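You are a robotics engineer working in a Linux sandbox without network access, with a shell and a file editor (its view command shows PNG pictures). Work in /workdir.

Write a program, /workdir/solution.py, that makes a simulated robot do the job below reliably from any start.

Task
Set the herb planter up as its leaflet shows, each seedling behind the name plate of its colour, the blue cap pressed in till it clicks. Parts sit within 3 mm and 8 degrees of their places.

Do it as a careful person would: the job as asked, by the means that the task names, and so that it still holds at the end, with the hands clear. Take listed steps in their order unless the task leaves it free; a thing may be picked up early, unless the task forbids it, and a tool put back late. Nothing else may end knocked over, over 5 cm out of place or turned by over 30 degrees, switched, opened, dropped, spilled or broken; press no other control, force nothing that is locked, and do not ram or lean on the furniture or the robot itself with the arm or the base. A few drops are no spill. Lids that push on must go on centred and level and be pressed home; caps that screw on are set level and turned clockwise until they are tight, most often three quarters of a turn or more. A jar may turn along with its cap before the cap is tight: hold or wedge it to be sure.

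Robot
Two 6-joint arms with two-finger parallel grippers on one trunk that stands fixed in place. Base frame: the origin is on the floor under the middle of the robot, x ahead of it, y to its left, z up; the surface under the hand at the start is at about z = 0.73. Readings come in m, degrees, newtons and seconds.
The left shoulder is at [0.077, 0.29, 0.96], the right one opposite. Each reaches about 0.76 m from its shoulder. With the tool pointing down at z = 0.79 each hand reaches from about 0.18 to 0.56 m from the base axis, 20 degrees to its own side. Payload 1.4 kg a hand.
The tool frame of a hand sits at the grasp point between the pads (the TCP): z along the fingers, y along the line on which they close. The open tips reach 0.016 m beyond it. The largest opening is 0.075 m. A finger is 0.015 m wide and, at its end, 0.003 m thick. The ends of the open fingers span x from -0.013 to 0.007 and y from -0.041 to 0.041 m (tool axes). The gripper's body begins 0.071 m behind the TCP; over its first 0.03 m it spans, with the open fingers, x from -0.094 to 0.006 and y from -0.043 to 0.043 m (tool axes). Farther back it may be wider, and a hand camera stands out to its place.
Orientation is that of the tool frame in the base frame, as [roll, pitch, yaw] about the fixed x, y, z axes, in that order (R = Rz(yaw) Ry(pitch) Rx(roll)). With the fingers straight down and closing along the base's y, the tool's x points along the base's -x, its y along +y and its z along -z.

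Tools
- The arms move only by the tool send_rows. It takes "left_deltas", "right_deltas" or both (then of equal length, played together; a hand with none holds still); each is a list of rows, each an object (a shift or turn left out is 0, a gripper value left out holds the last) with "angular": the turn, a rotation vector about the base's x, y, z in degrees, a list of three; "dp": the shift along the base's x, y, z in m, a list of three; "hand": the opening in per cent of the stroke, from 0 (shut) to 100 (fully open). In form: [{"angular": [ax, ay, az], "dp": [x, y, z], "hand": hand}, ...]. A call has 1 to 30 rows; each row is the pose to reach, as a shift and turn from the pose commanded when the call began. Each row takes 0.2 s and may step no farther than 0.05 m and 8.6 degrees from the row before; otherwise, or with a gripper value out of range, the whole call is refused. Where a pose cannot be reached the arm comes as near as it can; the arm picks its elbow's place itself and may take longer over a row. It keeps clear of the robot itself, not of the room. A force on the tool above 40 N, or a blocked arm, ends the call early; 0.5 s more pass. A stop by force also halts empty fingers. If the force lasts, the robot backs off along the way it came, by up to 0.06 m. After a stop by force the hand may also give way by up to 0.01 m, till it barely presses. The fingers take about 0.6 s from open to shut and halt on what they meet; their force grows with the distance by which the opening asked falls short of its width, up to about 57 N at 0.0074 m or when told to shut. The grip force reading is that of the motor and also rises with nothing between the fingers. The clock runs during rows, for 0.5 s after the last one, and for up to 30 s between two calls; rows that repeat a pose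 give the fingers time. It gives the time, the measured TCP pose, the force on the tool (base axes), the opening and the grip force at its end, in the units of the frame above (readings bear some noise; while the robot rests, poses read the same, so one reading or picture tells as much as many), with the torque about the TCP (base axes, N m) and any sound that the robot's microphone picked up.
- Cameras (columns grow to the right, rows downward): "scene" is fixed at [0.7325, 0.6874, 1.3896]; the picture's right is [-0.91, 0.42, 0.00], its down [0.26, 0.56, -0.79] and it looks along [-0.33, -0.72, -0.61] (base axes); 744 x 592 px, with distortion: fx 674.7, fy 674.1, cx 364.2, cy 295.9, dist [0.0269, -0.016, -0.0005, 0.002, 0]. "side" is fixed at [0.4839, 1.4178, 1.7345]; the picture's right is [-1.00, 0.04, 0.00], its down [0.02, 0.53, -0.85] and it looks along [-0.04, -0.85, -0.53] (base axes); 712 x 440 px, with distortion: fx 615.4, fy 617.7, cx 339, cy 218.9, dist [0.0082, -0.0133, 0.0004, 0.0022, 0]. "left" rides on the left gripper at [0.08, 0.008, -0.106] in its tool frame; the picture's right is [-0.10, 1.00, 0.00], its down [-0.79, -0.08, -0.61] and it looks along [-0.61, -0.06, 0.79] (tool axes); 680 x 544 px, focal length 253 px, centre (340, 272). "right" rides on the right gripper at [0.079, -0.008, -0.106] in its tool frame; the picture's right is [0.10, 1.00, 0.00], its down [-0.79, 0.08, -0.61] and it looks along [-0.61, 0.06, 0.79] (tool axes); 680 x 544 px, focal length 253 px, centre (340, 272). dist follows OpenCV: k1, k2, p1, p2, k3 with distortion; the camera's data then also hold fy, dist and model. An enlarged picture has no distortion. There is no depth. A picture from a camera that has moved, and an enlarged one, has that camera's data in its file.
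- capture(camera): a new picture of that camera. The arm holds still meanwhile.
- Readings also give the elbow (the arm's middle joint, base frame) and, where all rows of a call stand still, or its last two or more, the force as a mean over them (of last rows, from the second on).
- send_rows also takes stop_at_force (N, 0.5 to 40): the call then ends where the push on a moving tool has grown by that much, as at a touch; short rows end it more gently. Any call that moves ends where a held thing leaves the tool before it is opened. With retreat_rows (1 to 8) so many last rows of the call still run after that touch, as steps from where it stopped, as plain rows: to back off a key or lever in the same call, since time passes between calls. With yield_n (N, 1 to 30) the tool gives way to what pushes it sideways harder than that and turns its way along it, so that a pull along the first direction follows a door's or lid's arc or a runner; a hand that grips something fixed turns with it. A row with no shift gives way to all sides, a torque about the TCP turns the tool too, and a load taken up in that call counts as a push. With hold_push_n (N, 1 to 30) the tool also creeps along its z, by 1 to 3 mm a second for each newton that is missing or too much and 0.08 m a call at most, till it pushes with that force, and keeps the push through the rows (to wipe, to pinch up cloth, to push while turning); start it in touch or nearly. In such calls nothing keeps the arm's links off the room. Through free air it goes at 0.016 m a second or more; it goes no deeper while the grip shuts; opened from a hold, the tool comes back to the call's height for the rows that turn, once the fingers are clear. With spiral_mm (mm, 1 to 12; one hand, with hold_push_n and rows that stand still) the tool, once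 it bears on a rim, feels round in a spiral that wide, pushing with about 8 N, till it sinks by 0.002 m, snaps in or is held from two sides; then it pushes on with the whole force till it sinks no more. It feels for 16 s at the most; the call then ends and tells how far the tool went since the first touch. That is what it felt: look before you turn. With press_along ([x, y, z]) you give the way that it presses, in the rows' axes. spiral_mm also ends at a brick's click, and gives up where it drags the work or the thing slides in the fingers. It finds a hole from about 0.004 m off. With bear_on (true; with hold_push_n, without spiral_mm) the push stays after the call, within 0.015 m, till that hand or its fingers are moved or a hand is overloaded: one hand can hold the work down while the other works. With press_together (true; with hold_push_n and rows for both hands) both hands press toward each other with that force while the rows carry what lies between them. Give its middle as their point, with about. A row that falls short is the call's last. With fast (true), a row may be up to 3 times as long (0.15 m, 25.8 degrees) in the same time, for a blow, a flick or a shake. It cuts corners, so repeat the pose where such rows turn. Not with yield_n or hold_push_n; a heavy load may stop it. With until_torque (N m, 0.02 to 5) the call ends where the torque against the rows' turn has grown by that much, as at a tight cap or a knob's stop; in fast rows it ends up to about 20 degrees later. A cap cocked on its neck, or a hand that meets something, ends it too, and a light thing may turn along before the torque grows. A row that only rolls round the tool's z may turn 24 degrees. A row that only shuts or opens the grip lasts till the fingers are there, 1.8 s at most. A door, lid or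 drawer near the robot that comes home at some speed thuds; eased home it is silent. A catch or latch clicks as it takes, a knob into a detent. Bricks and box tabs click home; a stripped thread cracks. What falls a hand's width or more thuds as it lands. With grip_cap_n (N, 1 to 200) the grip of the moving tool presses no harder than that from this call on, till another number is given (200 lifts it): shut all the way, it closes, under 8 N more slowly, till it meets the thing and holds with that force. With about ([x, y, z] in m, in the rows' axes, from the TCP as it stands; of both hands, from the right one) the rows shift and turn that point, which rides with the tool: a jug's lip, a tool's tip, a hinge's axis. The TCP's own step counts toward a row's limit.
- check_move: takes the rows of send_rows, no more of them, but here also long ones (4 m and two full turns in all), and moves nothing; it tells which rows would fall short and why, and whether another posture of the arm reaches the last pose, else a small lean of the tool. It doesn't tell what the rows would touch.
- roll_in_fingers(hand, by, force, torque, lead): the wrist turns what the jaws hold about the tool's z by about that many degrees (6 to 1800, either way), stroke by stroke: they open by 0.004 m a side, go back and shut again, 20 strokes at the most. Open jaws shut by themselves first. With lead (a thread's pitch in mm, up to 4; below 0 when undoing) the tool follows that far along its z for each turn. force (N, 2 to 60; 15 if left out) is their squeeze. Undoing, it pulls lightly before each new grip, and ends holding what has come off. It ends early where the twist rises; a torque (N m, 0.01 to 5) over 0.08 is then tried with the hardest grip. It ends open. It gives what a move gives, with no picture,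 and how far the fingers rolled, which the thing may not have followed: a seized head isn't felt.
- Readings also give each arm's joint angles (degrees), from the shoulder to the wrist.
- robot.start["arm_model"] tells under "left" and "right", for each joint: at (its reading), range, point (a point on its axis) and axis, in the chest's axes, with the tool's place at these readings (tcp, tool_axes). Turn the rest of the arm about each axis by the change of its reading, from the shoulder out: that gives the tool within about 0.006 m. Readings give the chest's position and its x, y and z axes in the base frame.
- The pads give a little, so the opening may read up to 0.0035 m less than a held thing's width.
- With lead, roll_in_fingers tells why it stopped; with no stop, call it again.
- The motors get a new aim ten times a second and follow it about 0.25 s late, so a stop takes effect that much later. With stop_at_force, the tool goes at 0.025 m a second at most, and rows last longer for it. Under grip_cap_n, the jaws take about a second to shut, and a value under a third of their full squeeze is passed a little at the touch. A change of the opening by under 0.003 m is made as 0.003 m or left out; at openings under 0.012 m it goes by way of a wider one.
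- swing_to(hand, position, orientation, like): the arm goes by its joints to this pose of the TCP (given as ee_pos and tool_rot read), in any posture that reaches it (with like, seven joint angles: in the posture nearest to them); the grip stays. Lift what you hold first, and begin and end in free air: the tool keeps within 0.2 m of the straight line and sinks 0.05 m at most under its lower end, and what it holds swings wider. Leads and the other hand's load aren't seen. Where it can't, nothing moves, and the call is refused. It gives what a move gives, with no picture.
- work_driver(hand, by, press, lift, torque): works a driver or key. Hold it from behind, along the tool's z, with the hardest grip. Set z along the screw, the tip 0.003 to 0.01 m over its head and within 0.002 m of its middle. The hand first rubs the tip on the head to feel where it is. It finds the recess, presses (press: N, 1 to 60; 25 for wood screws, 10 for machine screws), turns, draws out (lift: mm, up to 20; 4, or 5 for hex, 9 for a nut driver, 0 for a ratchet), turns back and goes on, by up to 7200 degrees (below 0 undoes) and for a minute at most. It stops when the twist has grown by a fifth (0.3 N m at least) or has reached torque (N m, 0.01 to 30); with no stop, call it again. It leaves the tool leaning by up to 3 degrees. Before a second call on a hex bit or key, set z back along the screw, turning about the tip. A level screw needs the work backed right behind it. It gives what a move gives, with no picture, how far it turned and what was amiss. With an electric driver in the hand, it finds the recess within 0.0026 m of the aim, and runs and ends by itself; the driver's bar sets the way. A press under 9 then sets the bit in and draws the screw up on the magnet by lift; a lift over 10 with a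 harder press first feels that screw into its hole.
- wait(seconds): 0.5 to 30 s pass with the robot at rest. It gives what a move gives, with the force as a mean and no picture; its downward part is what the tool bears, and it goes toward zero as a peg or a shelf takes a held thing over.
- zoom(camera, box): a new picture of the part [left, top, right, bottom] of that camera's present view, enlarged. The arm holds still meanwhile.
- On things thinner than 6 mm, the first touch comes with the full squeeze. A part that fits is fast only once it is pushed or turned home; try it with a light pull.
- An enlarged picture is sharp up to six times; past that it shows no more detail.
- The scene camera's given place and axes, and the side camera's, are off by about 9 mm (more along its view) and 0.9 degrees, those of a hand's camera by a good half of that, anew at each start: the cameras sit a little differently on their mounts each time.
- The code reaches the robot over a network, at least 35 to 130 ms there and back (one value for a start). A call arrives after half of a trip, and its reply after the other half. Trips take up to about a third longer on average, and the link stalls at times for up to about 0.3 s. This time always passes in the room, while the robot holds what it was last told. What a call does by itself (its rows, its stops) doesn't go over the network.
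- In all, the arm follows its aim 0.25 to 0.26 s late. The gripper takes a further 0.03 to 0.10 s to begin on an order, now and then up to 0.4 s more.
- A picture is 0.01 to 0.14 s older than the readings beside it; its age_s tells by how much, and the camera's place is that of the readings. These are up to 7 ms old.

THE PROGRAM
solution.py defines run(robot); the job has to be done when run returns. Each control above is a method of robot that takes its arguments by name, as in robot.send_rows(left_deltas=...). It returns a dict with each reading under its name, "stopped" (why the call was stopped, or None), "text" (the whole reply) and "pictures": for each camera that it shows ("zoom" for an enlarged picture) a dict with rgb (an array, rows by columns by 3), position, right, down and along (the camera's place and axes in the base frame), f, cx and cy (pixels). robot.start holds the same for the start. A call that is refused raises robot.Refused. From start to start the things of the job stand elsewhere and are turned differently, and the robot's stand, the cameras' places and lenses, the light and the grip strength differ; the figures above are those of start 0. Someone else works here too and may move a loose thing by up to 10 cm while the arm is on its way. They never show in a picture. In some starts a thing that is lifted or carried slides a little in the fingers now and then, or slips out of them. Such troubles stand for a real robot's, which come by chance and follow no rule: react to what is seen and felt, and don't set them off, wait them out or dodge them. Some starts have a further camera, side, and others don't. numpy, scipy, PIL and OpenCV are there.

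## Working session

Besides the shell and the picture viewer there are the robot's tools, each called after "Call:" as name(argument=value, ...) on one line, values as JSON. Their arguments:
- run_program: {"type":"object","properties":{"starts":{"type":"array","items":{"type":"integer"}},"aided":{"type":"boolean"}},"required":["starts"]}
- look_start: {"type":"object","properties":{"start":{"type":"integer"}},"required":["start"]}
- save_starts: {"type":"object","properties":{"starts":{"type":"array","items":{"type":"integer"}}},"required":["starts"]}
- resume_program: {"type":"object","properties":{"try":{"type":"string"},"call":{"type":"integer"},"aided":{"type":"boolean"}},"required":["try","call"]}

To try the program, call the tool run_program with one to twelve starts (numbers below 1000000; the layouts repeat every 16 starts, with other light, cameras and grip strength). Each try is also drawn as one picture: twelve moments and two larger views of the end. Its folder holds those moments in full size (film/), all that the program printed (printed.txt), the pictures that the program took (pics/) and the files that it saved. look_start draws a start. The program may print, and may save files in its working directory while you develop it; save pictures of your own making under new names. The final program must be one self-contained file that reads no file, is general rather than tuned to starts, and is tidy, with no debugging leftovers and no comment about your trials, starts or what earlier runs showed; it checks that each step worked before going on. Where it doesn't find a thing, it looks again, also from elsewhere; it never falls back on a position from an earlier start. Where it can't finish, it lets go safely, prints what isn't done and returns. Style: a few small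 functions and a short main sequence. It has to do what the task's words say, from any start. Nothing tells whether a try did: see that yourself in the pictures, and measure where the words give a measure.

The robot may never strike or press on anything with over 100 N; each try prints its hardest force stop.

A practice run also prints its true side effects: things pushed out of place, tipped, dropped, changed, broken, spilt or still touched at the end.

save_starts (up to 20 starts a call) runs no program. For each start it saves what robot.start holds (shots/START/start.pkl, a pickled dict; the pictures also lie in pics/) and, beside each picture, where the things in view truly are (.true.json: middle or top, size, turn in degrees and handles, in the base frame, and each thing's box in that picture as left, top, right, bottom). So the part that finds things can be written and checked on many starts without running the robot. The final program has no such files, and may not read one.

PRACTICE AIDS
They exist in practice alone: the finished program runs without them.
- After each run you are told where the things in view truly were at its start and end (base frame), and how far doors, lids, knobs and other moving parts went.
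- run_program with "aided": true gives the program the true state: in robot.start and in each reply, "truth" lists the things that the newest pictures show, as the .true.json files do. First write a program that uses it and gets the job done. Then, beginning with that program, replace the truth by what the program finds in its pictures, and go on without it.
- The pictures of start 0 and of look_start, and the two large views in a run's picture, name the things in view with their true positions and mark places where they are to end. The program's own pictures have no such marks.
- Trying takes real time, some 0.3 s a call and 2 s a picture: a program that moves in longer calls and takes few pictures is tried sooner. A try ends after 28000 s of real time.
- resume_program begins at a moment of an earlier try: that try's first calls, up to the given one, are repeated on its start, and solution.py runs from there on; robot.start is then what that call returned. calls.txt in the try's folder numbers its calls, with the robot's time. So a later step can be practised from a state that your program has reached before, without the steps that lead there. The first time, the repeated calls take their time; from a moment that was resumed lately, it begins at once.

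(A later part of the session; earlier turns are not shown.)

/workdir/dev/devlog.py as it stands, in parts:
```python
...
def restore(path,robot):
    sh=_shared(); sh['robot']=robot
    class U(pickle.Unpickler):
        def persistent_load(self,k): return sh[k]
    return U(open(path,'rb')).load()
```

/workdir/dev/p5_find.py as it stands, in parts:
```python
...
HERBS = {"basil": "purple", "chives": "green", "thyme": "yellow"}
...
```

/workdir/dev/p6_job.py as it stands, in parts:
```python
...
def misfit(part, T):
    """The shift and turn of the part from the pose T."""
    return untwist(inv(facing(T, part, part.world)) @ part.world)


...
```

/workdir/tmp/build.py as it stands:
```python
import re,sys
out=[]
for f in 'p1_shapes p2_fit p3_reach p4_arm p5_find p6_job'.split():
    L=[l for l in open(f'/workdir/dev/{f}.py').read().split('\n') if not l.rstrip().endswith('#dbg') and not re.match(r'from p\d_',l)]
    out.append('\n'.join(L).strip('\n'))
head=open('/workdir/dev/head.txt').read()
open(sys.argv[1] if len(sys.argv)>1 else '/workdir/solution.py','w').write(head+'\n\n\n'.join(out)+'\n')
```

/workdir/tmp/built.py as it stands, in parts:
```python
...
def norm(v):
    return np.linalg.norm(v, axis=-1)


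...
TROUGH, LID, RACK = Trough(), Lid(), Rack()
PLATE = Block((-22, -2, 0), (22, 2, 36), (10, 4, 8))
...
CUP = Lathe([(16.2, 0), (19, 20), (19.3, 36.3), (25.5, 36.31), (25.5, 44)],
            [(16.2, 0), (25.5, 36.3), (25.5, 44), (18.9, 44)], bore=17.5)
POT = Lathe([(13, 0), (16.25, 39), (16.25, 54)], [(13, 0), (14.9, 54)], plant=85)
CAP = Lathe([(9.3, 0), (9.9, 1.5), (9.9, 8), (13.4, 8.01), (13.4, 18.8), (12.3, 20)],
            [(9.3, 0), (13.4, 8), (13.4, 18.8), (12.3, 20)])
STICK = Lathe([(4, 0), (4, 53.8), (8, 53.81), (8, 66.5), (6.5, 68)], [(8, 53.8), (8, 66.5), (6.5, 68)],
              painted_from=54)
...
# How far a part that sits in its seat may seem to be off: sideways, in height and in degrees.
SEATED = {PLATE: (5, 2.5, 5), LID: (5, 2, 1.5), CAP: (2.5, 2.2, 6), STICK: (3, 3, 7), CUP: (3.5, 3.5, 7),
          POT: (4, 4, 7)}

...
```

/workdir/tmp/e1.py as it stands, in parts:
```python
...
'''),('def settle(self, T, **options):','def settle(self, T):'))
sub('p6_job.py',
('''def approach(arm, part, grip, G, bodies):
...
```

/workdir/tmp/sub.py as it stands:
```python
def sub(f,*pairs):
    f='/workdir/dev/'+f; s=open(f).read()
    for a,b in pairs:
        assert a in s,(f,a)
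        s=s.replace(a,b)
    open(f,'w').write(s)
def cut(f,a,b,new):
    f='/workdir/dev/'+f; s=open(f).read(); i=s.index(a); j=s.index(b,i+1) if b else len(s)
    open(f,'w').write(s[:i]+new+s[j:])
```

Call:
run_program(starts=[285,288,289,290,291,292,293,294])

```text
start 285: the program ran to its end; ended at 909 s after 861 calls; force stops 0; side effects: none; picture: runs/066_start285/film.png
truly, at the start (base frame, m): planter lid middle [0.585, -0.151, 0.738], turned 36.0 degrees; growing cup middle [0.599, 0.225, 0.752], turned -54.0 degrees; basil seedling middle [0.317, -0.216, 0.772], turned -138.0 degrees; basil name plate middle [0.366, 0.035, 0.754], turned -137.0 degrees; growing cup middle [0.695, 0.111, 0.752], turned -116.0 degrees; chives seedling middle [0.368, -0.192, 0.772], turned -148.0 degrees; chives name plate middle [0.475, 0.138, 0.754], turned -137.0 degrees; growing cup middle [0.747, 0.019, 0.752], turned 21.0 degrees; thyme seedling middle [0.319, -0.135, 0.772], turned -150.0 degrees; thyme name plate middle [0.421, 0.087, 0.754], turned -137.0 degrees; dipstick middle [0.272, -0.048, 0.77], turned -130.0 degrees; filler cap middle [0.246, -0.138, 0.74], turned -155.0 degrees; dipstick block middle [0.272, -0.048, 0.744], turned -130.0 degrees; label rack middle [0.421, 0.087, 0.738], turned -137.0 degrees; planter trough middle [0.464, -0.026, 0.761], turned -135.0 degrees; wooden tray middle [0.17, -0.339, 0.747], turned -135.0 degrees
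truly, at the end (base frame, m): planter lid middle [0.474, -0.036, 0.793], turned -135.0 degrees; growing cup middle [0.538, 0.029, 0.787], turned -67.0 degrees; basil seedling middle [0.539, 0.03, 0.811], turned -101.0 degrees; basil name plate middle [0.501, 0.068, 0.756], turned -135.0 degrees; growing cup middle [0.493, -0.017, 0.787], turned -120.0 degrees; chives seedling middle [0.494, -0.017, 0.811], turned -136.0 degrees; chives name plate middle [0.455, 0.022, 0.756], turned -135.0 degrees; growing cup middle [0.448, -0.062, 0.787], turned -6.0 degrees; thyme seedling middle [0.449, -0.062, 0.811], turned -150.0 degrees; thyme name plate middle [0.411, -0.023, 0.756], turned -135.0 degrees; dipstick middle [0.393, -0.118, 0.783], turned -140.0 degrees; filler cap middle [0.413, -0.097, 0.804], turned 145.0 degrees; wooden tray middle [0.17, -0.339, 0.747], turned -135.0 degrees; label rack middle [0.421, 0.086, 0.738], turned -136.0 degrees; dipstick block middle [0.275, -0.044, 0.744], turned -130.0 degrees; planter trough middle [0.464, -0.026, 0.761], turned -135.0 degrees
The planter is set up.

start 288: the program ran to its end; ended at 682 s after 671 calls; force stops 0; side effects: none; picture: runs/066_start288/film.png
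truly, at the start (base frame, m): planter lid middle [0.541, -0.115, 0.738], turned 41.0 degrees; growing cup middle [0.648, 0.197, 0.752], turned 88.0 degrees; basil seedling middle [0.34, -0.168, 0.772], turned 163.0 degrees; basil name plate middle [0.321, 0.049, 0.754], turned -138.0 degrees; growing cup middle [0.548, 0.158, 0.752], turned -19.0 degrees; chives seedling middle [0.415, -0.271, 0.772], turned -166.0 degrees; chives name plate middle [0.432, 0.15, 0.754], turned -138.0 degrees; growing cup middle [0.712, 0.023, 0.752], turned 175.0 degrees; thyme seedling middle [0.284, -0.136, 0.772], turned -150.0 degrees; thyme name plate middle [0.376, 0.1, 0.754], turned -138.0 degrees; dipstick middle [0.282, -0.018, 0.77], turned -126.0 degrees; filler cap middle [0.217, -0.115, 0.74], turned 85.0 degrees; dipstick block middle [0.282, -0.018, 0.744], turned -126.0 degrees; label rack middle [0.376, 0.1, 0.738], turned -138.0 degrees; planter trough middle [0.464, -0.025, 0.761], turned -135.0 degrees; wooden tray middle [0.17, -0.339, 0.747], turned -135.0 degrees
truly, at the end (base frame, m): planter lid middle [0.473, -0.036, 0.793], turned -135.0 degrees; growing cup middle [0.538, 0.03, 0.787], turned 76.0 degrees; basil seedling middle [0.538, 0.03, 0.811], turned -172.0 degrees; basil name plate middle [0.501, 0.068, 0.756], turned -136.0 degrees; growing cup middle [0.447, -0.061, 0.787], turned -20.0 degrees; chives seedling middle [0.494, -0.016, 0.811], turned -130.0 degrees; chives name plate middle [0.455, 0.022, 0.756], turned -135.0 degrees; growing cup middle [0.493, -0.017, 0.787], turned -158.0 degrees; thyme seedling middle [0.448, -0.062, 0.811], turned -161.0 degrees; thyme name plate middle [0.411, -0.023, 0.756], turned -135.0 degrees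; dipstick middle [0.392, -0.117, 0.783], turned -138.0 degrees; filler cap middle [0.412, -0.096, 0.804], turned 91.0 degrees; wooden tray middle [0.17, -0.339, 0.747], turned -135.0 degrees; label rack middle [0.377, 0.099, 0.738], turned -138.0 degrees; dipstick block middle [0.284, -0.015, 0.744], turned -126.0 degrees; planter trough middle [0.464, -0.026, 0.761], turned -135.0 degrees
The planter is set up.

start 289: the program ran to its end; ended at 772 s after 698 calls; force stops 0; side effects: none; picture: runs/066_start289/film.png
truly, at the start (base frame, m): planter lid middle [0.686, 0.042, 0.738], turned 134.0 degrees; growing cup middle [0.226, 0.096, 0.752], turned -73.0 degrees; basil seedling middle [0.63, -0.11, 0.772], turned -76.0 degrees; basil name plate middle [0.4, -0.103, 0.754], turned -57.0 degrees; growing cup middle [0.303, 0.157, 0.752], turned -87.0 degrees; chives seedling middle [0.722, -0.089, 0.772], turned -65.0 degrees; chives name plate middle [0.319, 0.024, 0.754], turned -57.0 degrees; growing cup middle [0.461, 0.215, 0.752], turned -85.0 degrees; thyme seedling middle [0.57, -0.162, 0.772], turned -67.0 degrees; thyme name plate middle [0.36, -0.039, 0.754], turned -57.0 degrees; dipstick middle [0.497, -0.14, 0.77], turned -22.0 degrees; filler cap middle [0.512, -0.232, 0.74], turned -10.0 degrees; label rack middle [0.36, -0.039, 0.738], turned -57.0 degrees; dipstick block middle [0.497, -0.14, 0.744], turned -22.0 degrees; plum jar middle [0.152, 0.23, 0.753], turned -63.0 degrees; lemon jar middle [0.212, 0.29, 0.753], turned -45.0 degrees
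truly, at the end (base frame, m): planter lid middle [0.496, 0.014, 0.793], turned -45.0 degrees; growing cup middle [0.477, 0.034, 0.787], turned 58.0 degrees; basil seedling middle [0.431, 0.079, 0.811], turned -76.0 degrees; basil name plate middle [0.392, 0.041, 0.756], turned -45.0 degrees; growing cup middle [0.522, -0.011, 0.787], turned -87.0 degrees; chives seedling middle [0.476, 0.034, 0.811], turned -53.0 degrees; chives name plate middle [0.437, -0.004, 0.756], turned -45.0 degrees; growing cup middle [0.43, 0.08, 0.787], turned -122.0 degrees; thyme seedling middle [0.523, -0.011, 0.811], turned -43.0 degrees; thyme name plate middle [0.483, -0.049, 0.756], turned -45.0 degrees; dipstick middle [0.579, -0.068, 0.783], turned -10.0 degrees; filler cap middle [0.557, -0.046, 0.804], turned 9.0 degrees; address label middle [0.332, 0.46, 0.805], turned -45.0 degrees; fig jar middle [0.272, 0.35, 0.753], turned -27.0 degrees; lemon jar middle [0.212, 0.29, 0.753], turned -45.0 degrees; label feeder middle [0.351, 0.478, 0.767], turned -45.0 degrees
The planter is set up.

start 290: the program ran to its end; ended at 782 s after 732 calls; force stops 0; side effects: none; picture: runs/066_start290/film.png
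truly, at the start (base frame, m): planter lid middle [0.548, -0.139, 0.738], turned -150.0 degrees; growing cup middle [0.605, 0.104, 0.752], turned -69.0 degrees; basil seedling middle [0.355, -0.177, 0.772], turned 2.0 degrees; basil name plate middle [0.346, 0.056, 0.754], turned -132.0 degrees; growing cup middle [0.733, 0.061, 0.752], turned -33.0 degrees; chives seedling middle [0.314, -0.237, 0.772], turned -131.0 degrees; chives name plate middle [0.445, 0.169, 0.754], turned -132.0 degrees; growing cup middle [0.727, 0.159, 0.752], turned 47.0 degrees; thyme seedling middle [0.274, -0.188, 0.772], turned -122.0 degrees; thyme name plate middle [0.396, 0.113, 0.754], turned -132.0 degrees; dipstick middle [0.275, 0.0, 0.77], turned -147.0 degrees; filler cap middle [0.224, -0.044, 0.74], turned 78.0 degrees; label rack middle [0.396, 0.113, 0.738], turned -132.0 degrees; dipstick block middle [0.275, 0.0, 0.744], turned -147.0 degrees; planter trough middle [0.464, -0.026, 0.761], turned -135.0 degrees; wooden tray middle [0.17, -0.339, 0.747], turned -135.0 degrees
truly, at the end (base frame, m): planter lid middle [0.474, -0.036, 0.793], turned -135.0 degrees; growing cup middle [0.494, -0.017, 0.787], turned -92.0 degrees; basil seedling middle [0.539, 0.029, 0.811], turned 38.0 degrees; basil name plate middle [0.501, 0.069, 0.756], turned -135.0 degrees; growing cup middle [0.538, 0.029, 0.787], turned -21.0 degrees; chives seedling middle [0.494, -0.017, 0.811], turned -115.0 degrees; chives name plate middle [0.455, 0.021, 0.756], turned -135.0 degrees; growing cup middle [0.448, -0.062, 0.787], turned -25.0 degrees; thyme seedling middle [0.448, -0.061, 0.811], turned -146.0 degrees; thyme name plate middle [0.409, -0.023, 0.756], turned -135.0 degrees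; dipstick middle [0.393, -0.118, 0.783], turned -171.0 degrees; filler cap middle [0.413, -0.097, 0.804], turned 84.0 degrees; wooden tray middle [0.17, -0.339, 0.747], turned -135.0 degrees; label rack middle [0.398, 0.11, 0.738], turned -131.0 degrees; dipstick block middle [0.278, 0.002, 0.744], turned -147.0 degrees; planter trough middle [0.464, -0.026, 0.761], turned -135.0 degrees
Looking again, as the thyme plate is out of reach.
Looking again, as the cup 2 is not where it was.
The planter is set up.

start 291: the program ran to its end; ended at 938 s after 823 calls; force stops 0; side effects: none; picture: runs/066_start291/film.png
truly, at the start (base frame, m): planter lid middle [0.583, 0.15, 0.738], turned -46.0 degrees; growing cup middle [0.295, 0.153, 0.752], turned -88.0 degrees; basil seedling middle [0.712, -0.113, 0.772], turned -75.0 degrees; basil name plate middle [0.467, -0.103, 0.754], turned -45.0 degrees; growing cup middle [0.413, 0.315, 0.752], turned -113.0 degrees; chives seedling middle [0.753, -0.066, 0.772], turned -87.0 degrees; chives name plate middle [0.361, 0.003, 0.754], turned -45.0 degrees; growing cup middle [0.739, 0.132, 0.752], turned 137.0 degrees; thyme seedling middle [0.609, -0.131, 0.772], turned -30.0 degrees; thyme name plate middle [0.414, -0.05, 0.754], turned -45.0 degrees; dipstick middle [0.521, -0.165, 0.77], turned -30.0 degrees; filler cap middle [0.52, -0.082, 0.74], turned -34.0 degrees; lemon jar middle [0.247, 0.325, 0.753], turned -45.0 degrees; plum jar middle [0.187, 0.265, 0.753], turned -63.0 degrees; planter trough middle [0.52, 0.04, 0.761], turned -45.0 degrees; fig jar middle [0.308, 0.385, 0.753], turned -27.0 degrees
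truly, at the end (base frame, m): planter lid middle [0.531, 0.05, 0.793], turned -45.0 degrees; growing cup middle [0.557, 0.024, 0.787], turned -58.0 degrees; basil seedling middle [0.466, 0.115, 0.811], turned -26.0 degrees; basil name plate middle [0.428, 0.076, 0.756], turned -45.0 degrees; growing cup middle [0.467, 0.115, 0.787], turned -175.0 degrees; chives seedling middle [0.512, 0.07, 0.811], turned -10.0 degrees; chives name plate middle [0.472, 0.031, 0.756], turned -45.0 degrees; growing cup middle [0.512, 0.069, 0.787], turned 99.0 degrees; thyme seedling middle [0.557, 0.024, 0.811], turned -6.0 degrees; thyme name plate middle [0.518, -0.013, 0.756], turned -45.0 degrees; dipstick middle [0.614, -0.033, 0.783], turned -22.0 degrees; filler cap middle [0.592, -0.011, 0.804], turned -28.0 degrees; address label middle [0.368, 0.495, 0.805], turned -45.0 degrees; fig jar middle [0.308, 0.385, 0.753], turned -27.0 degrees; lemon jar middle [0.247, 0.325, 0.753], turned -45.0 degrees; lime jar middle [0.247, 0.445, 0.753], turned -36.0 degrees
Looking again, as the cup 1 is not where it was.
The planter is set up.

start 292: the program ran to its end; ended at 751 s after 723 calls; force stops 0; side effects: none; picture: runs/066_start292/film.png
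truly, at the start (base frame, m): planter lid middle [0.626, 0.033, 0.738], turned -38.0 degrees; growing cup middle [0.242, 0.07, 0.752], turned 48.0 degrees; basil seedling middle [0.663, -0.143, 0.772], turned -50.0 degrees; basil name plate middle [0.427, -0.11, 0.754], turned -32.0 degrees; growing cup middle [0.403, 0.156, 0.752], turned 139.0 degrees; chives seedling middle [0.728, -0.18, 0.772], turned -151.0 degrees; chives name plate middle [0.3, -0.031, 0.754], turned -32.0 degrees; growing cup middle [0.31, 0.111, 0.752], turned -69.0 degrees; thyme seedling middle [0.678, -0.225, 0.772], turned -59.0 degrees; thyme name plate middle [0.363, -0.07, 0.754], turned -32.0 degrees; dipstick middle [0.499, -0.219, 0.77], turned -48.0 degrees; filler cap middle [0.551, -0.271, 0.74], turned -78.0 degrees; plum jar middle [0.187, 0.194, 0.753], turned -63.0 degrees; label rack middle [0.363, -0.07, 0.738], turned -32.0 degrees; lemon jar middle [0.247, 0.255, 0.753], turned -45.0 degrees; cherry jar middle [0.127, 0.255, 0.753], turned -72.0 degrees
truly, at the end (base frame, m): planter lid middle [0.531, -0.022, 0.793], turned -45.0 degrees; growing cup middle [0.51, -0.002, 0.787], turned 86.0 degrees; basil seedling middle [0.466, 0.043, 0.811], turned -71.0 degrees; basil name plate middle [0.428, 0.006, 0.756], turned -45.0 degrees; growing cup middle [0.556, -0.048, 0.787], turned 103.0 degrees; chives seedling middle [0.512, -0.002, 0.811], turned -134.0 degrees; chives name plate middle [0.472, -0.039, 0.756], turned -45.0 degrees; growing cup middle [0.466, 0.043, 0.787], turned -81.0 degrees; thyme seedling middle [0.555, -0.047, 0.811], turned -51.0 degrees; thyme name plate middle [0.518, -0.085, 0.756], turned -45.0 degrees; dipstick middle [0.613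, -0.104, 0.783], turned -70.0 degrees; filler cap middle [0.591, -0.083, 0.804], turned -83.0 degrees; address label middle [0.368, 0.424, 0.805], turned -45.0 degrees; fig jar middle [0.308, 0.315, 0.753], turned -27.0 degrees; label feeder middle [0.386, 0.443, 0.767], turned -45.0 degrees; lime jar middle [0.247, 0.375, 0.753], turned -36.0 degrees
The planter is set up.

start 293: the program ran to its end; ended at 1000 s after 874 calls; force stops 0; side effects: none; picture: runs/066_start293/film.png
truly, at the start (base frame, m): planter lid middle [0.488, 0.14, 0.738], turned -136.0 degrees; growing cup middle [0.32, -0.002, 0.752], turned -160.0 degrees; basil seedling middle [0.702, -0.198, 0.772], turned -37.0 degrees; basil name plate middle [0.509, -0.192, 0.754], turned -41.0 degrees; growing cup middle [0.48, 0.243, 0.752], turned -37.0 degrees; chives seedling middle [0.786, -0.102, 0.772], turned -20.0 degrees; chives name plate middle [0.396, -0.093, 0.754], turned -41.0 degrees; growing cup middle [0.359, 0.132, 0.752], turned 147.0 degrees; thyme seedling middle [0.656, -0.238, 0.772], turned -130.0 degrees; thyme name plate middle [0.453, -0.143, 0.754], turned -41.0 degrees; dipstick middle [0.546, -0.275, 0.77], turned -62.0 degrees; filler cap middle [0.622, -0.324, 0.74], turned -32.0 degrees; plum jar middle [0.223, 0.159, 0.753], turned -63.0 degrees; label rack middle [0.453, -0.143, 0.738], turned -41.0 degrees; lemon jar middle [0.283, 0.219, 0.753], turned -45.0 degrees; cherry jar middle [0.163, 0.219, 0.753], turned -72.0 degrees
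truly, at the end (base frame, m): planter lid middle [0.566, -0.057, 0.793], turned -45.0 degrees; growing cup middle [0.501, 0.008, 0.787], turned -159.0 degrees; basil seedling middle [0.501, 0.008, 0.811], turned -17.0 degrees; basil name plate middle [0.463, -0.03, 0.756], turned -45.0 degrees; growing cup middle [0.546, -0.037, 0.787], turned -73.0 degrees; chives seedling middle [0.546, -0.037, 0.811], turned 46.0 degrees; chives name plate middle [0.508, -0.076, 0.756], turned -45.0 degrees; growing cup middle [0.592, -0.082, 0.787], turned 100.0 degrees; thyme seedling middle [0.592, -0.083, 0.811], turned -123.0 degrees; thyme name plate middle [0.553, -0.119, 0.756], turned -45.0 degrees; dipstick middle [0.648, -0.139, 0.783], turned -61.0 degrees; filler cap middle [0.627, -0.118, 0.804], turned -32.0 degrees; address label middle [0.403, 0.389, 0.805], turned -45.0 degrees; fig jar middle [0.343, 0.279, 0.753], turned -27.0 degrees; lime jar middle [0.283, 0.339, 0.753], turned -36.0 degrees; label feeder middle [0.421, 0.407, 0.767], turned -45.0 degrees
The planter is set up.

start 294: the program ran to its end; ended at 679 s after 698 calls; force stops 0; side effects: none; picture: runs/066_start294/film.png
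truly, at the start (base frame, m): planter lid middle [0.552, -0.113, 0.738], turned -135.0 degrees; growing cup middle [0.648, 0.101, 0.752], turned -77.0 degrees; basil seedling middle [0.354, -0.185, 0.772], turned -158.0 degrees; basil name plate middle [0.347, 0.024, 0.754], turned -136.0 degrees; growing cup middle [0.737, 0.028, 0.752], turned 91.0 degrees; chives seedling middle [0.471, -0.287, 0.772], turned -118.0 degrees; chives name plate middle [0.455, 0.128, 0.754], turned -136.0 degrees; growing cup middle [0.61, -0.162, 0.752], turned 64.0 degrees; thyme seedling middle [0.257, -0.15, 0.772], turned 76.0 degrees; thyme name plate middle [0.401, 0.076, 0.754], turned -136.0 degrees; dipstick middle [0.27, -0.032, 0.77], turned -129.0 degrees; filler cap middle [0.2, -0.069, 0.74], turned -115.0 degrees; dipstick block middle [0.27, -0.032, 0.744], turned -129.0 degrees; planter trough middle [0.464, -0.026, 0.761], turned -135.0 degrees; label rack middle [0.401, 0.076, 0.738], turned -136.0 degrees; wooden tray middle [0.17, -0.339, 0.747], turned -135.0 degrees
truly, at the end (base frame, m): planter lid middle [0.474, -0.036, 0.793], turned -135.0 degrees; growing cup middle [0.538, 0.029, 0.787], turned -78.0 degrees; basil seedling middle [0.539, 0.029, 0.811], turned -135.0 degrees; basil name plate middle [0.501, 0.068, 0.756], turned -136.0 degrees; growing cup middle [0.494, -0.016, 0.787], turned 105.0 degrees; chives seedling middle [0.494, -0.017, 0.811], turned -85.0 degrees; chives name plate middle [0.455, 0.022, 0.756], turned -135.0 degrees; growing cup middle [0.449, -0.062, 0.787], turned 101.0 degrees; thyme seedling middle [0.448, -0.063, 0.811], turned 40.0 degrees; thyme name plate middle [0.41, -0.023, 0.756], turned -135.0 degrees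; dipstick middle [0.392, -0.119, 0.783], turned -140.0 degrees; filler cap middle [0.413, -0.097, 0.804], turned -73.0 degrees; wooden tray middle [0.17, -0.339, 0.747], turned -135.0 degrees; label rack middle [0.403, 0.074, 0.738], turned -136.0 degrees; dipstick block middle [0.273, -0.029, 0.744], turned -129.0 degrees; planter trough middle [0.464, -0.026, 0.761], turned -135.0 degrees
The planter is set up.
```

```bash
cd /workdir; grep -B7 -A12 "TROUBLE" runs/066_start290/log.txt | grep -v moving | cut -c1-200; echo ======; grep -B7 -A10 "TROUBLE" runs/066_start291/log.txt | grep -v moving | cut -c1-200; grep -h "  ! " runs/066_*/log.txt | cut -c1-250
```

```text
[21 458s] lower 0.00 [ 1.5  2.  -0.9  0.7 -0.2 -0.5]
[22 469s] slid seen [22.2 -0.4 -0.3] [-21.8  -0.2  -0.9] [-0.4  0.   0.9 -0.   0.2 -0. ]
[22 469s] lower 0.00 [ 0.2 -0.5 -0.6  0.8 -0.3 -0.3]
[22 485s] refind basil plate 0.53 0.76 [-0.4  0.4  0.2  8.  -1.  -0.4]
[23 485s] placed [99. 98. 89. 92. 96.] [ 0.3  0.1 -0.3  4.6  0.1  0.2]
[23 486s] turn thyme plate 1003.04
[23 486s] --- call 202 thyme plate
[23 486s] TROUBLE the thyme plate is out of reach
[23 509s] refind thyme plate 0.67 1.04 [-0.4  1.6 -0.1 -2.6  0.3  0.3]
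[24 512s] turn lid 0.43
[24 512s] --- call 211 lid
[24 515s] lid right final width 58 depth 7 [ 16.3 499.8 -34.9 164.2  -6.2 -10.3] [ 30.5 476.3  19.9 164.3  -6.6 -11.4]
[25 524s] pick 2 1.03 [ 2.4 -0.1 46.1 -0.6  0.1  0.5] [ 1.4  2.3 -0.8 -0.9  3.1 -1.1]
[26 530s] pick 2 1.05 [ 1.4 -1.2 -1.9 -0.8 -0.2 -0.4] [ 1.5  2.8 -1.1 -0.8  3.5 -1.1]
[27 536s] pick 2 1.05 [-0.3  1.2  1.1  0.  -0.  -0.1] [ 1.5  2.8 -0.8 -0.8  3.5 -1.1]
[27 540s] held 56.80 1.07 [-0.7  1.7 -0.4  0.3  0.1 -0.3]
[27 543s] route 8 6 3.16 883.10
--
[41 744s] cup 2 left final width 51.40 depth 9 [-15.3 533.5 -14.5 153.   16.2  23.7] [-34.3 483.   20.4 149.1   0.7  -3.5]
[41 755s] refind cup 2 0.08 0.07 [-0.7 -0.   0.   0.  -0.   0. ]
[41 755s] help False
[41 766s] refind cup 2 0.09 0.10 [ 2.2  1.7  0.  -0.  -0.  -0. ]
[42 766s] pick 5 0.11 [ 2.  16.3 44.1  0.8  0.5 -0.4] [-0.1  7.2 -4.7  1.4 -0.4  5.7]
[42 766s] TROUBLE the cup 2 is not where it was
[42 781s] refind cup 2 0.05 0.05 [-0.   0.1  0.   0.   0.  -0. ]
[42 781s] lost cup 2 0.02
[42 781s] refind cup 2 0.30 0.67 [ 1.6  0.8 -7.4  4.5 -0.9  0.4]
[42 781s] seat cup 2 0.56
[42 782s] find cup 2 4 1.05 1.05@604,202
[42 782s] refind basil plate 0.68 1.00 [ 0.4  3.3 -0.3 -1.5  0.4 -0.2]
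[43 783s] turn cup 1 5.39
[43 784s] turn cup 2 1.58
[43 784s] turn cup 3 4.89
[43 784s] --- call 364 cup 2
[43 785s] cup 2 left final width 51.40 depth 9 [ -8.8 514.3 -10.1 154.8   1.4  -2.6] [-34.5 500.4  24.7 154.8   0.6  -4.1]
[44 796s] pick 2 0.97 [-2.4 12.9 42.5  0.1  1.4 -0.4] [-0.1  5.9 -3.2  1.2 -0.2  5.6]
======
[56 1193s] --- call 463 cup 1
[56 1194s] cup 1 left final width 51.40 depth 9 [  2.  370.1  -8.4 170.5  -1.8   1.7] [-25.9 462.1  26.9 171.3   1.3  21.6]
[56 1204s] refind cup 1 0.08 0.07 [ 1.2  5.9 -0.   0.   0.   0. ]
[56 1204s] help False
[56 1211s] refind cup 1 0.11 0.13 [ 1.4  5.9 -0.   0.   0.   0. ]
[57 1211s] pick 5 0.15 [ 0.7  4.8 52.2 -1.  -0.5  0.2] [ 1.8 -4.2  1.2 -1.3  3.   1.4]
[57 1211s] TROUBLE the cup 1 is not where it was
[57 1226s] refind cup 1 0.21 0.27 [ 5.1 12.3  0.   0.   0.   0. ]
[57 1226s] lost cup 1 0.24
[57 1226s] refind cup 1 0.29 0.57 [-0.7  1.9 -6.4  0.5  3.9  0.4]
[57 1226s] seat cup 1 0.57
[57 1227s] find cup 1 4 0.93 0.93@420,369
[58 1230s] turn cup 1 0.80
[58 1230s] turn cup 2 4.41
[58 1231s] turn cup 3 1.78
[58 1231s] --- call 483 cup 1
[7 231s]   ! None right hand out of reach, approached as far as the arm can: row 1 (row 1: the arm can't take that pose from this posture; short by 0.0 m and 3.0 degrees) []
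[8 259s]   ! None left hand out of reach, approached as far as the arm can: row 1 (row 1: the arm can't take that pose from this posture; short by 0.0 m and 3.0 degrees) []
```

```bash
cd /workdir; python3 - <<'EOF'
import sys; sys.path.insert(0,'/workdir/dev')
from p6_job import *
import devlog
for cp in (202,211):
    job=devlog.restore(f'runs/066_start290/cp{cp}.pkl',None)
    for n in HERBS: p=job.kit[n+' plate']; print(cp,n,misfit(p,p.home))
EOF
grep -h "\] end" runs/066_*/log.txt runs/065_*/log.txt | sed 's/\] \([a-z]\)/]\n\1/g' | grep -v "^\[" | awk '{print}' > tmp/ends.txt; python3 - <<'EOF'
import re,numpy as np,collections
np.set_printoptions(suppress=True,precision=1)
D=collections.defaultdict(list)
for l in open('/workdir/tmp/ends.txt'):
    m=re.match(r'(?:end )?(.*) \[(.*)\]',l)
    if m:
        v=np.array(m[2].split(),float); k=re.sub(r' \d|basil |chives |thyme ','',m[1]); D[k].append([np.hypot(*v[:2]),abs(v[2]),np.linalg.norm(v[3:])])
for k,v in D.items(): v=np.array(v); print(k,len(v),'med',np.median(v,0),'max',v.max(0))
EOF
```

```text
202 basil [ 0.3  0.1 -0.3  4.6  0.1  0.2]
202 chives [-1.1 -0.8 -0.4 -0.5  0.2  0.4]
202 thyme [-0.3 -0.1 -0.7  5.8 -0.5  0.6]
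211 basil [ 1.1  0.1 -0.5  4.5 -0.1  0.3]
211 chives [-0.5 -0.8 -0.5 -0.4 -0.   0.4]
211 thyme [ 0.1  2.3 -0.2  2.8 -0.2  0.6]
plate 48 med [0.6 0.4 0.7] max [1.2 0.8 1.3]
lid 16 med [0.5 0.1 0.2] max [1.  0.4 0.4]
cap 16 med [0.3 0.2 0.5] max [0.5 0.4 0.7]
dipstick 16 med [1.3 0.3 0.8] max [2.7 0.4 1.9]
cup 48 med [0.7 0.2 0.3] max [1.4 0.8 0.8]
seedling 47 med [0.7 0.7 0.4] max [1.9 2.2 1.3]
```

```bash
cd /workdir; for d in runs/0[4-6]*; do n=$(ls $d/pics 2>/dev/null | grep -c "_side.png"); m=$(grep -l '"side"' $d/pics/*zoom.json 2>/dev/null | wc -l); echo -n "$(basename $d):$n/$m "; done; echo
```

```text
040_start129:1/0 040_start141:1/0 040_start143:1/0 040_start165:1/0 041_start129:1/0 041_start141:1/0 041_start143:1/0 041_start152:1/0 041_start165:1/0 041_start170:1/0 042_start177:1/0 042_start178:1/0 043_start176:1/0 043_start177:1/0 043_start179:1/0 043_start185:1/0 043_start186:1/0 043_start187:1/0 044_start180:1/0 044_start182:1/0 044_start183:1/0 044_start184:1/0 044_start188:1/0 044_start191:1/0 045_start197:1/0 045_start205:1/0 045_start207:1/0 046_start205:0/0 047_start205:0/0 048_start205:0/0 049_start207:0/0 050_start207:0/0 051_start207:0/0 052_start198:1/0 052_start199:1/0 052_start200:1/0 052_start213:1/0 052_start221:1/0 052_start223:1/0 053_start213:1/0 053_start229:1/0 054_start240:1/0 054_start243:1/0 054_start248:1/0 054_start250:1/0 054_start252:1/0 054_start253:1/0 055_start240:0/0 056_start257:1/0 056_start258:1/0 056_start260:1/0 056_start262:1/0 056_start265:1/0 056_start267:1/0 057_start256:1/0 057_start259:1/0 057_start261:1/0 057_start263:1/0 057_start264:1/0 057_start266:1/0 057_start268:1/0 057_start269:1/0 057_start270:1/0 057_start271:1/0 058_start261:1/0 058_start263:1/0 058_start271:1/0 059_start261:1/0 059_start263:1/0 059_start269:1/0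 059_start271:1/0 060_start263:1/0 061_start263:0/0 062_start263:0/0 063_start263:0/0 064_start263:0/0 065_start273:1/0 065_start275:1/0 065_start277:1/0 065_start278:1/0 065_start279:1/0 065_start282:1/0 065_start285:1/0 065_start287:1/0 066_start285:1/0 066_start288:1/0 066_start289:1/0 066_start290:1/0 066_start291:1/0 066_start292:1/0 066_start293:1/0 066_start294:1/0 
```

```bash
cd /workdir/tmp; cat > e3.py <<'EOF'
from sub import *
sub('p6_job.py',
('''SEATED = {PLATE: (5, 2.5, 5), LID: (5, 2, 1.5), CAP: (2.5, 2.2, 6), STICK: (3, 3, 7), CUP: (3.5, 3.5, 7),
          POT: (4, 4, 7)}''','''SEATED = {PLATE: (5, 2.5, 8), LID: (5, 2, 1.5), CAP: (2.5, 2.2, 6), STICK: (4, 3, 7), CUP: (3.5, 3, 7), POT: (4, 4, 7)}'''))
EOF
python3 e3.py; awk 'length>120' ../dev/p6_job.py | grep -v "#dbg"; python3 build.py /workdir/tmp/built.py; cp built.py fallback.py; touch ../dev/noside.txt
```

```text
(no output)
```

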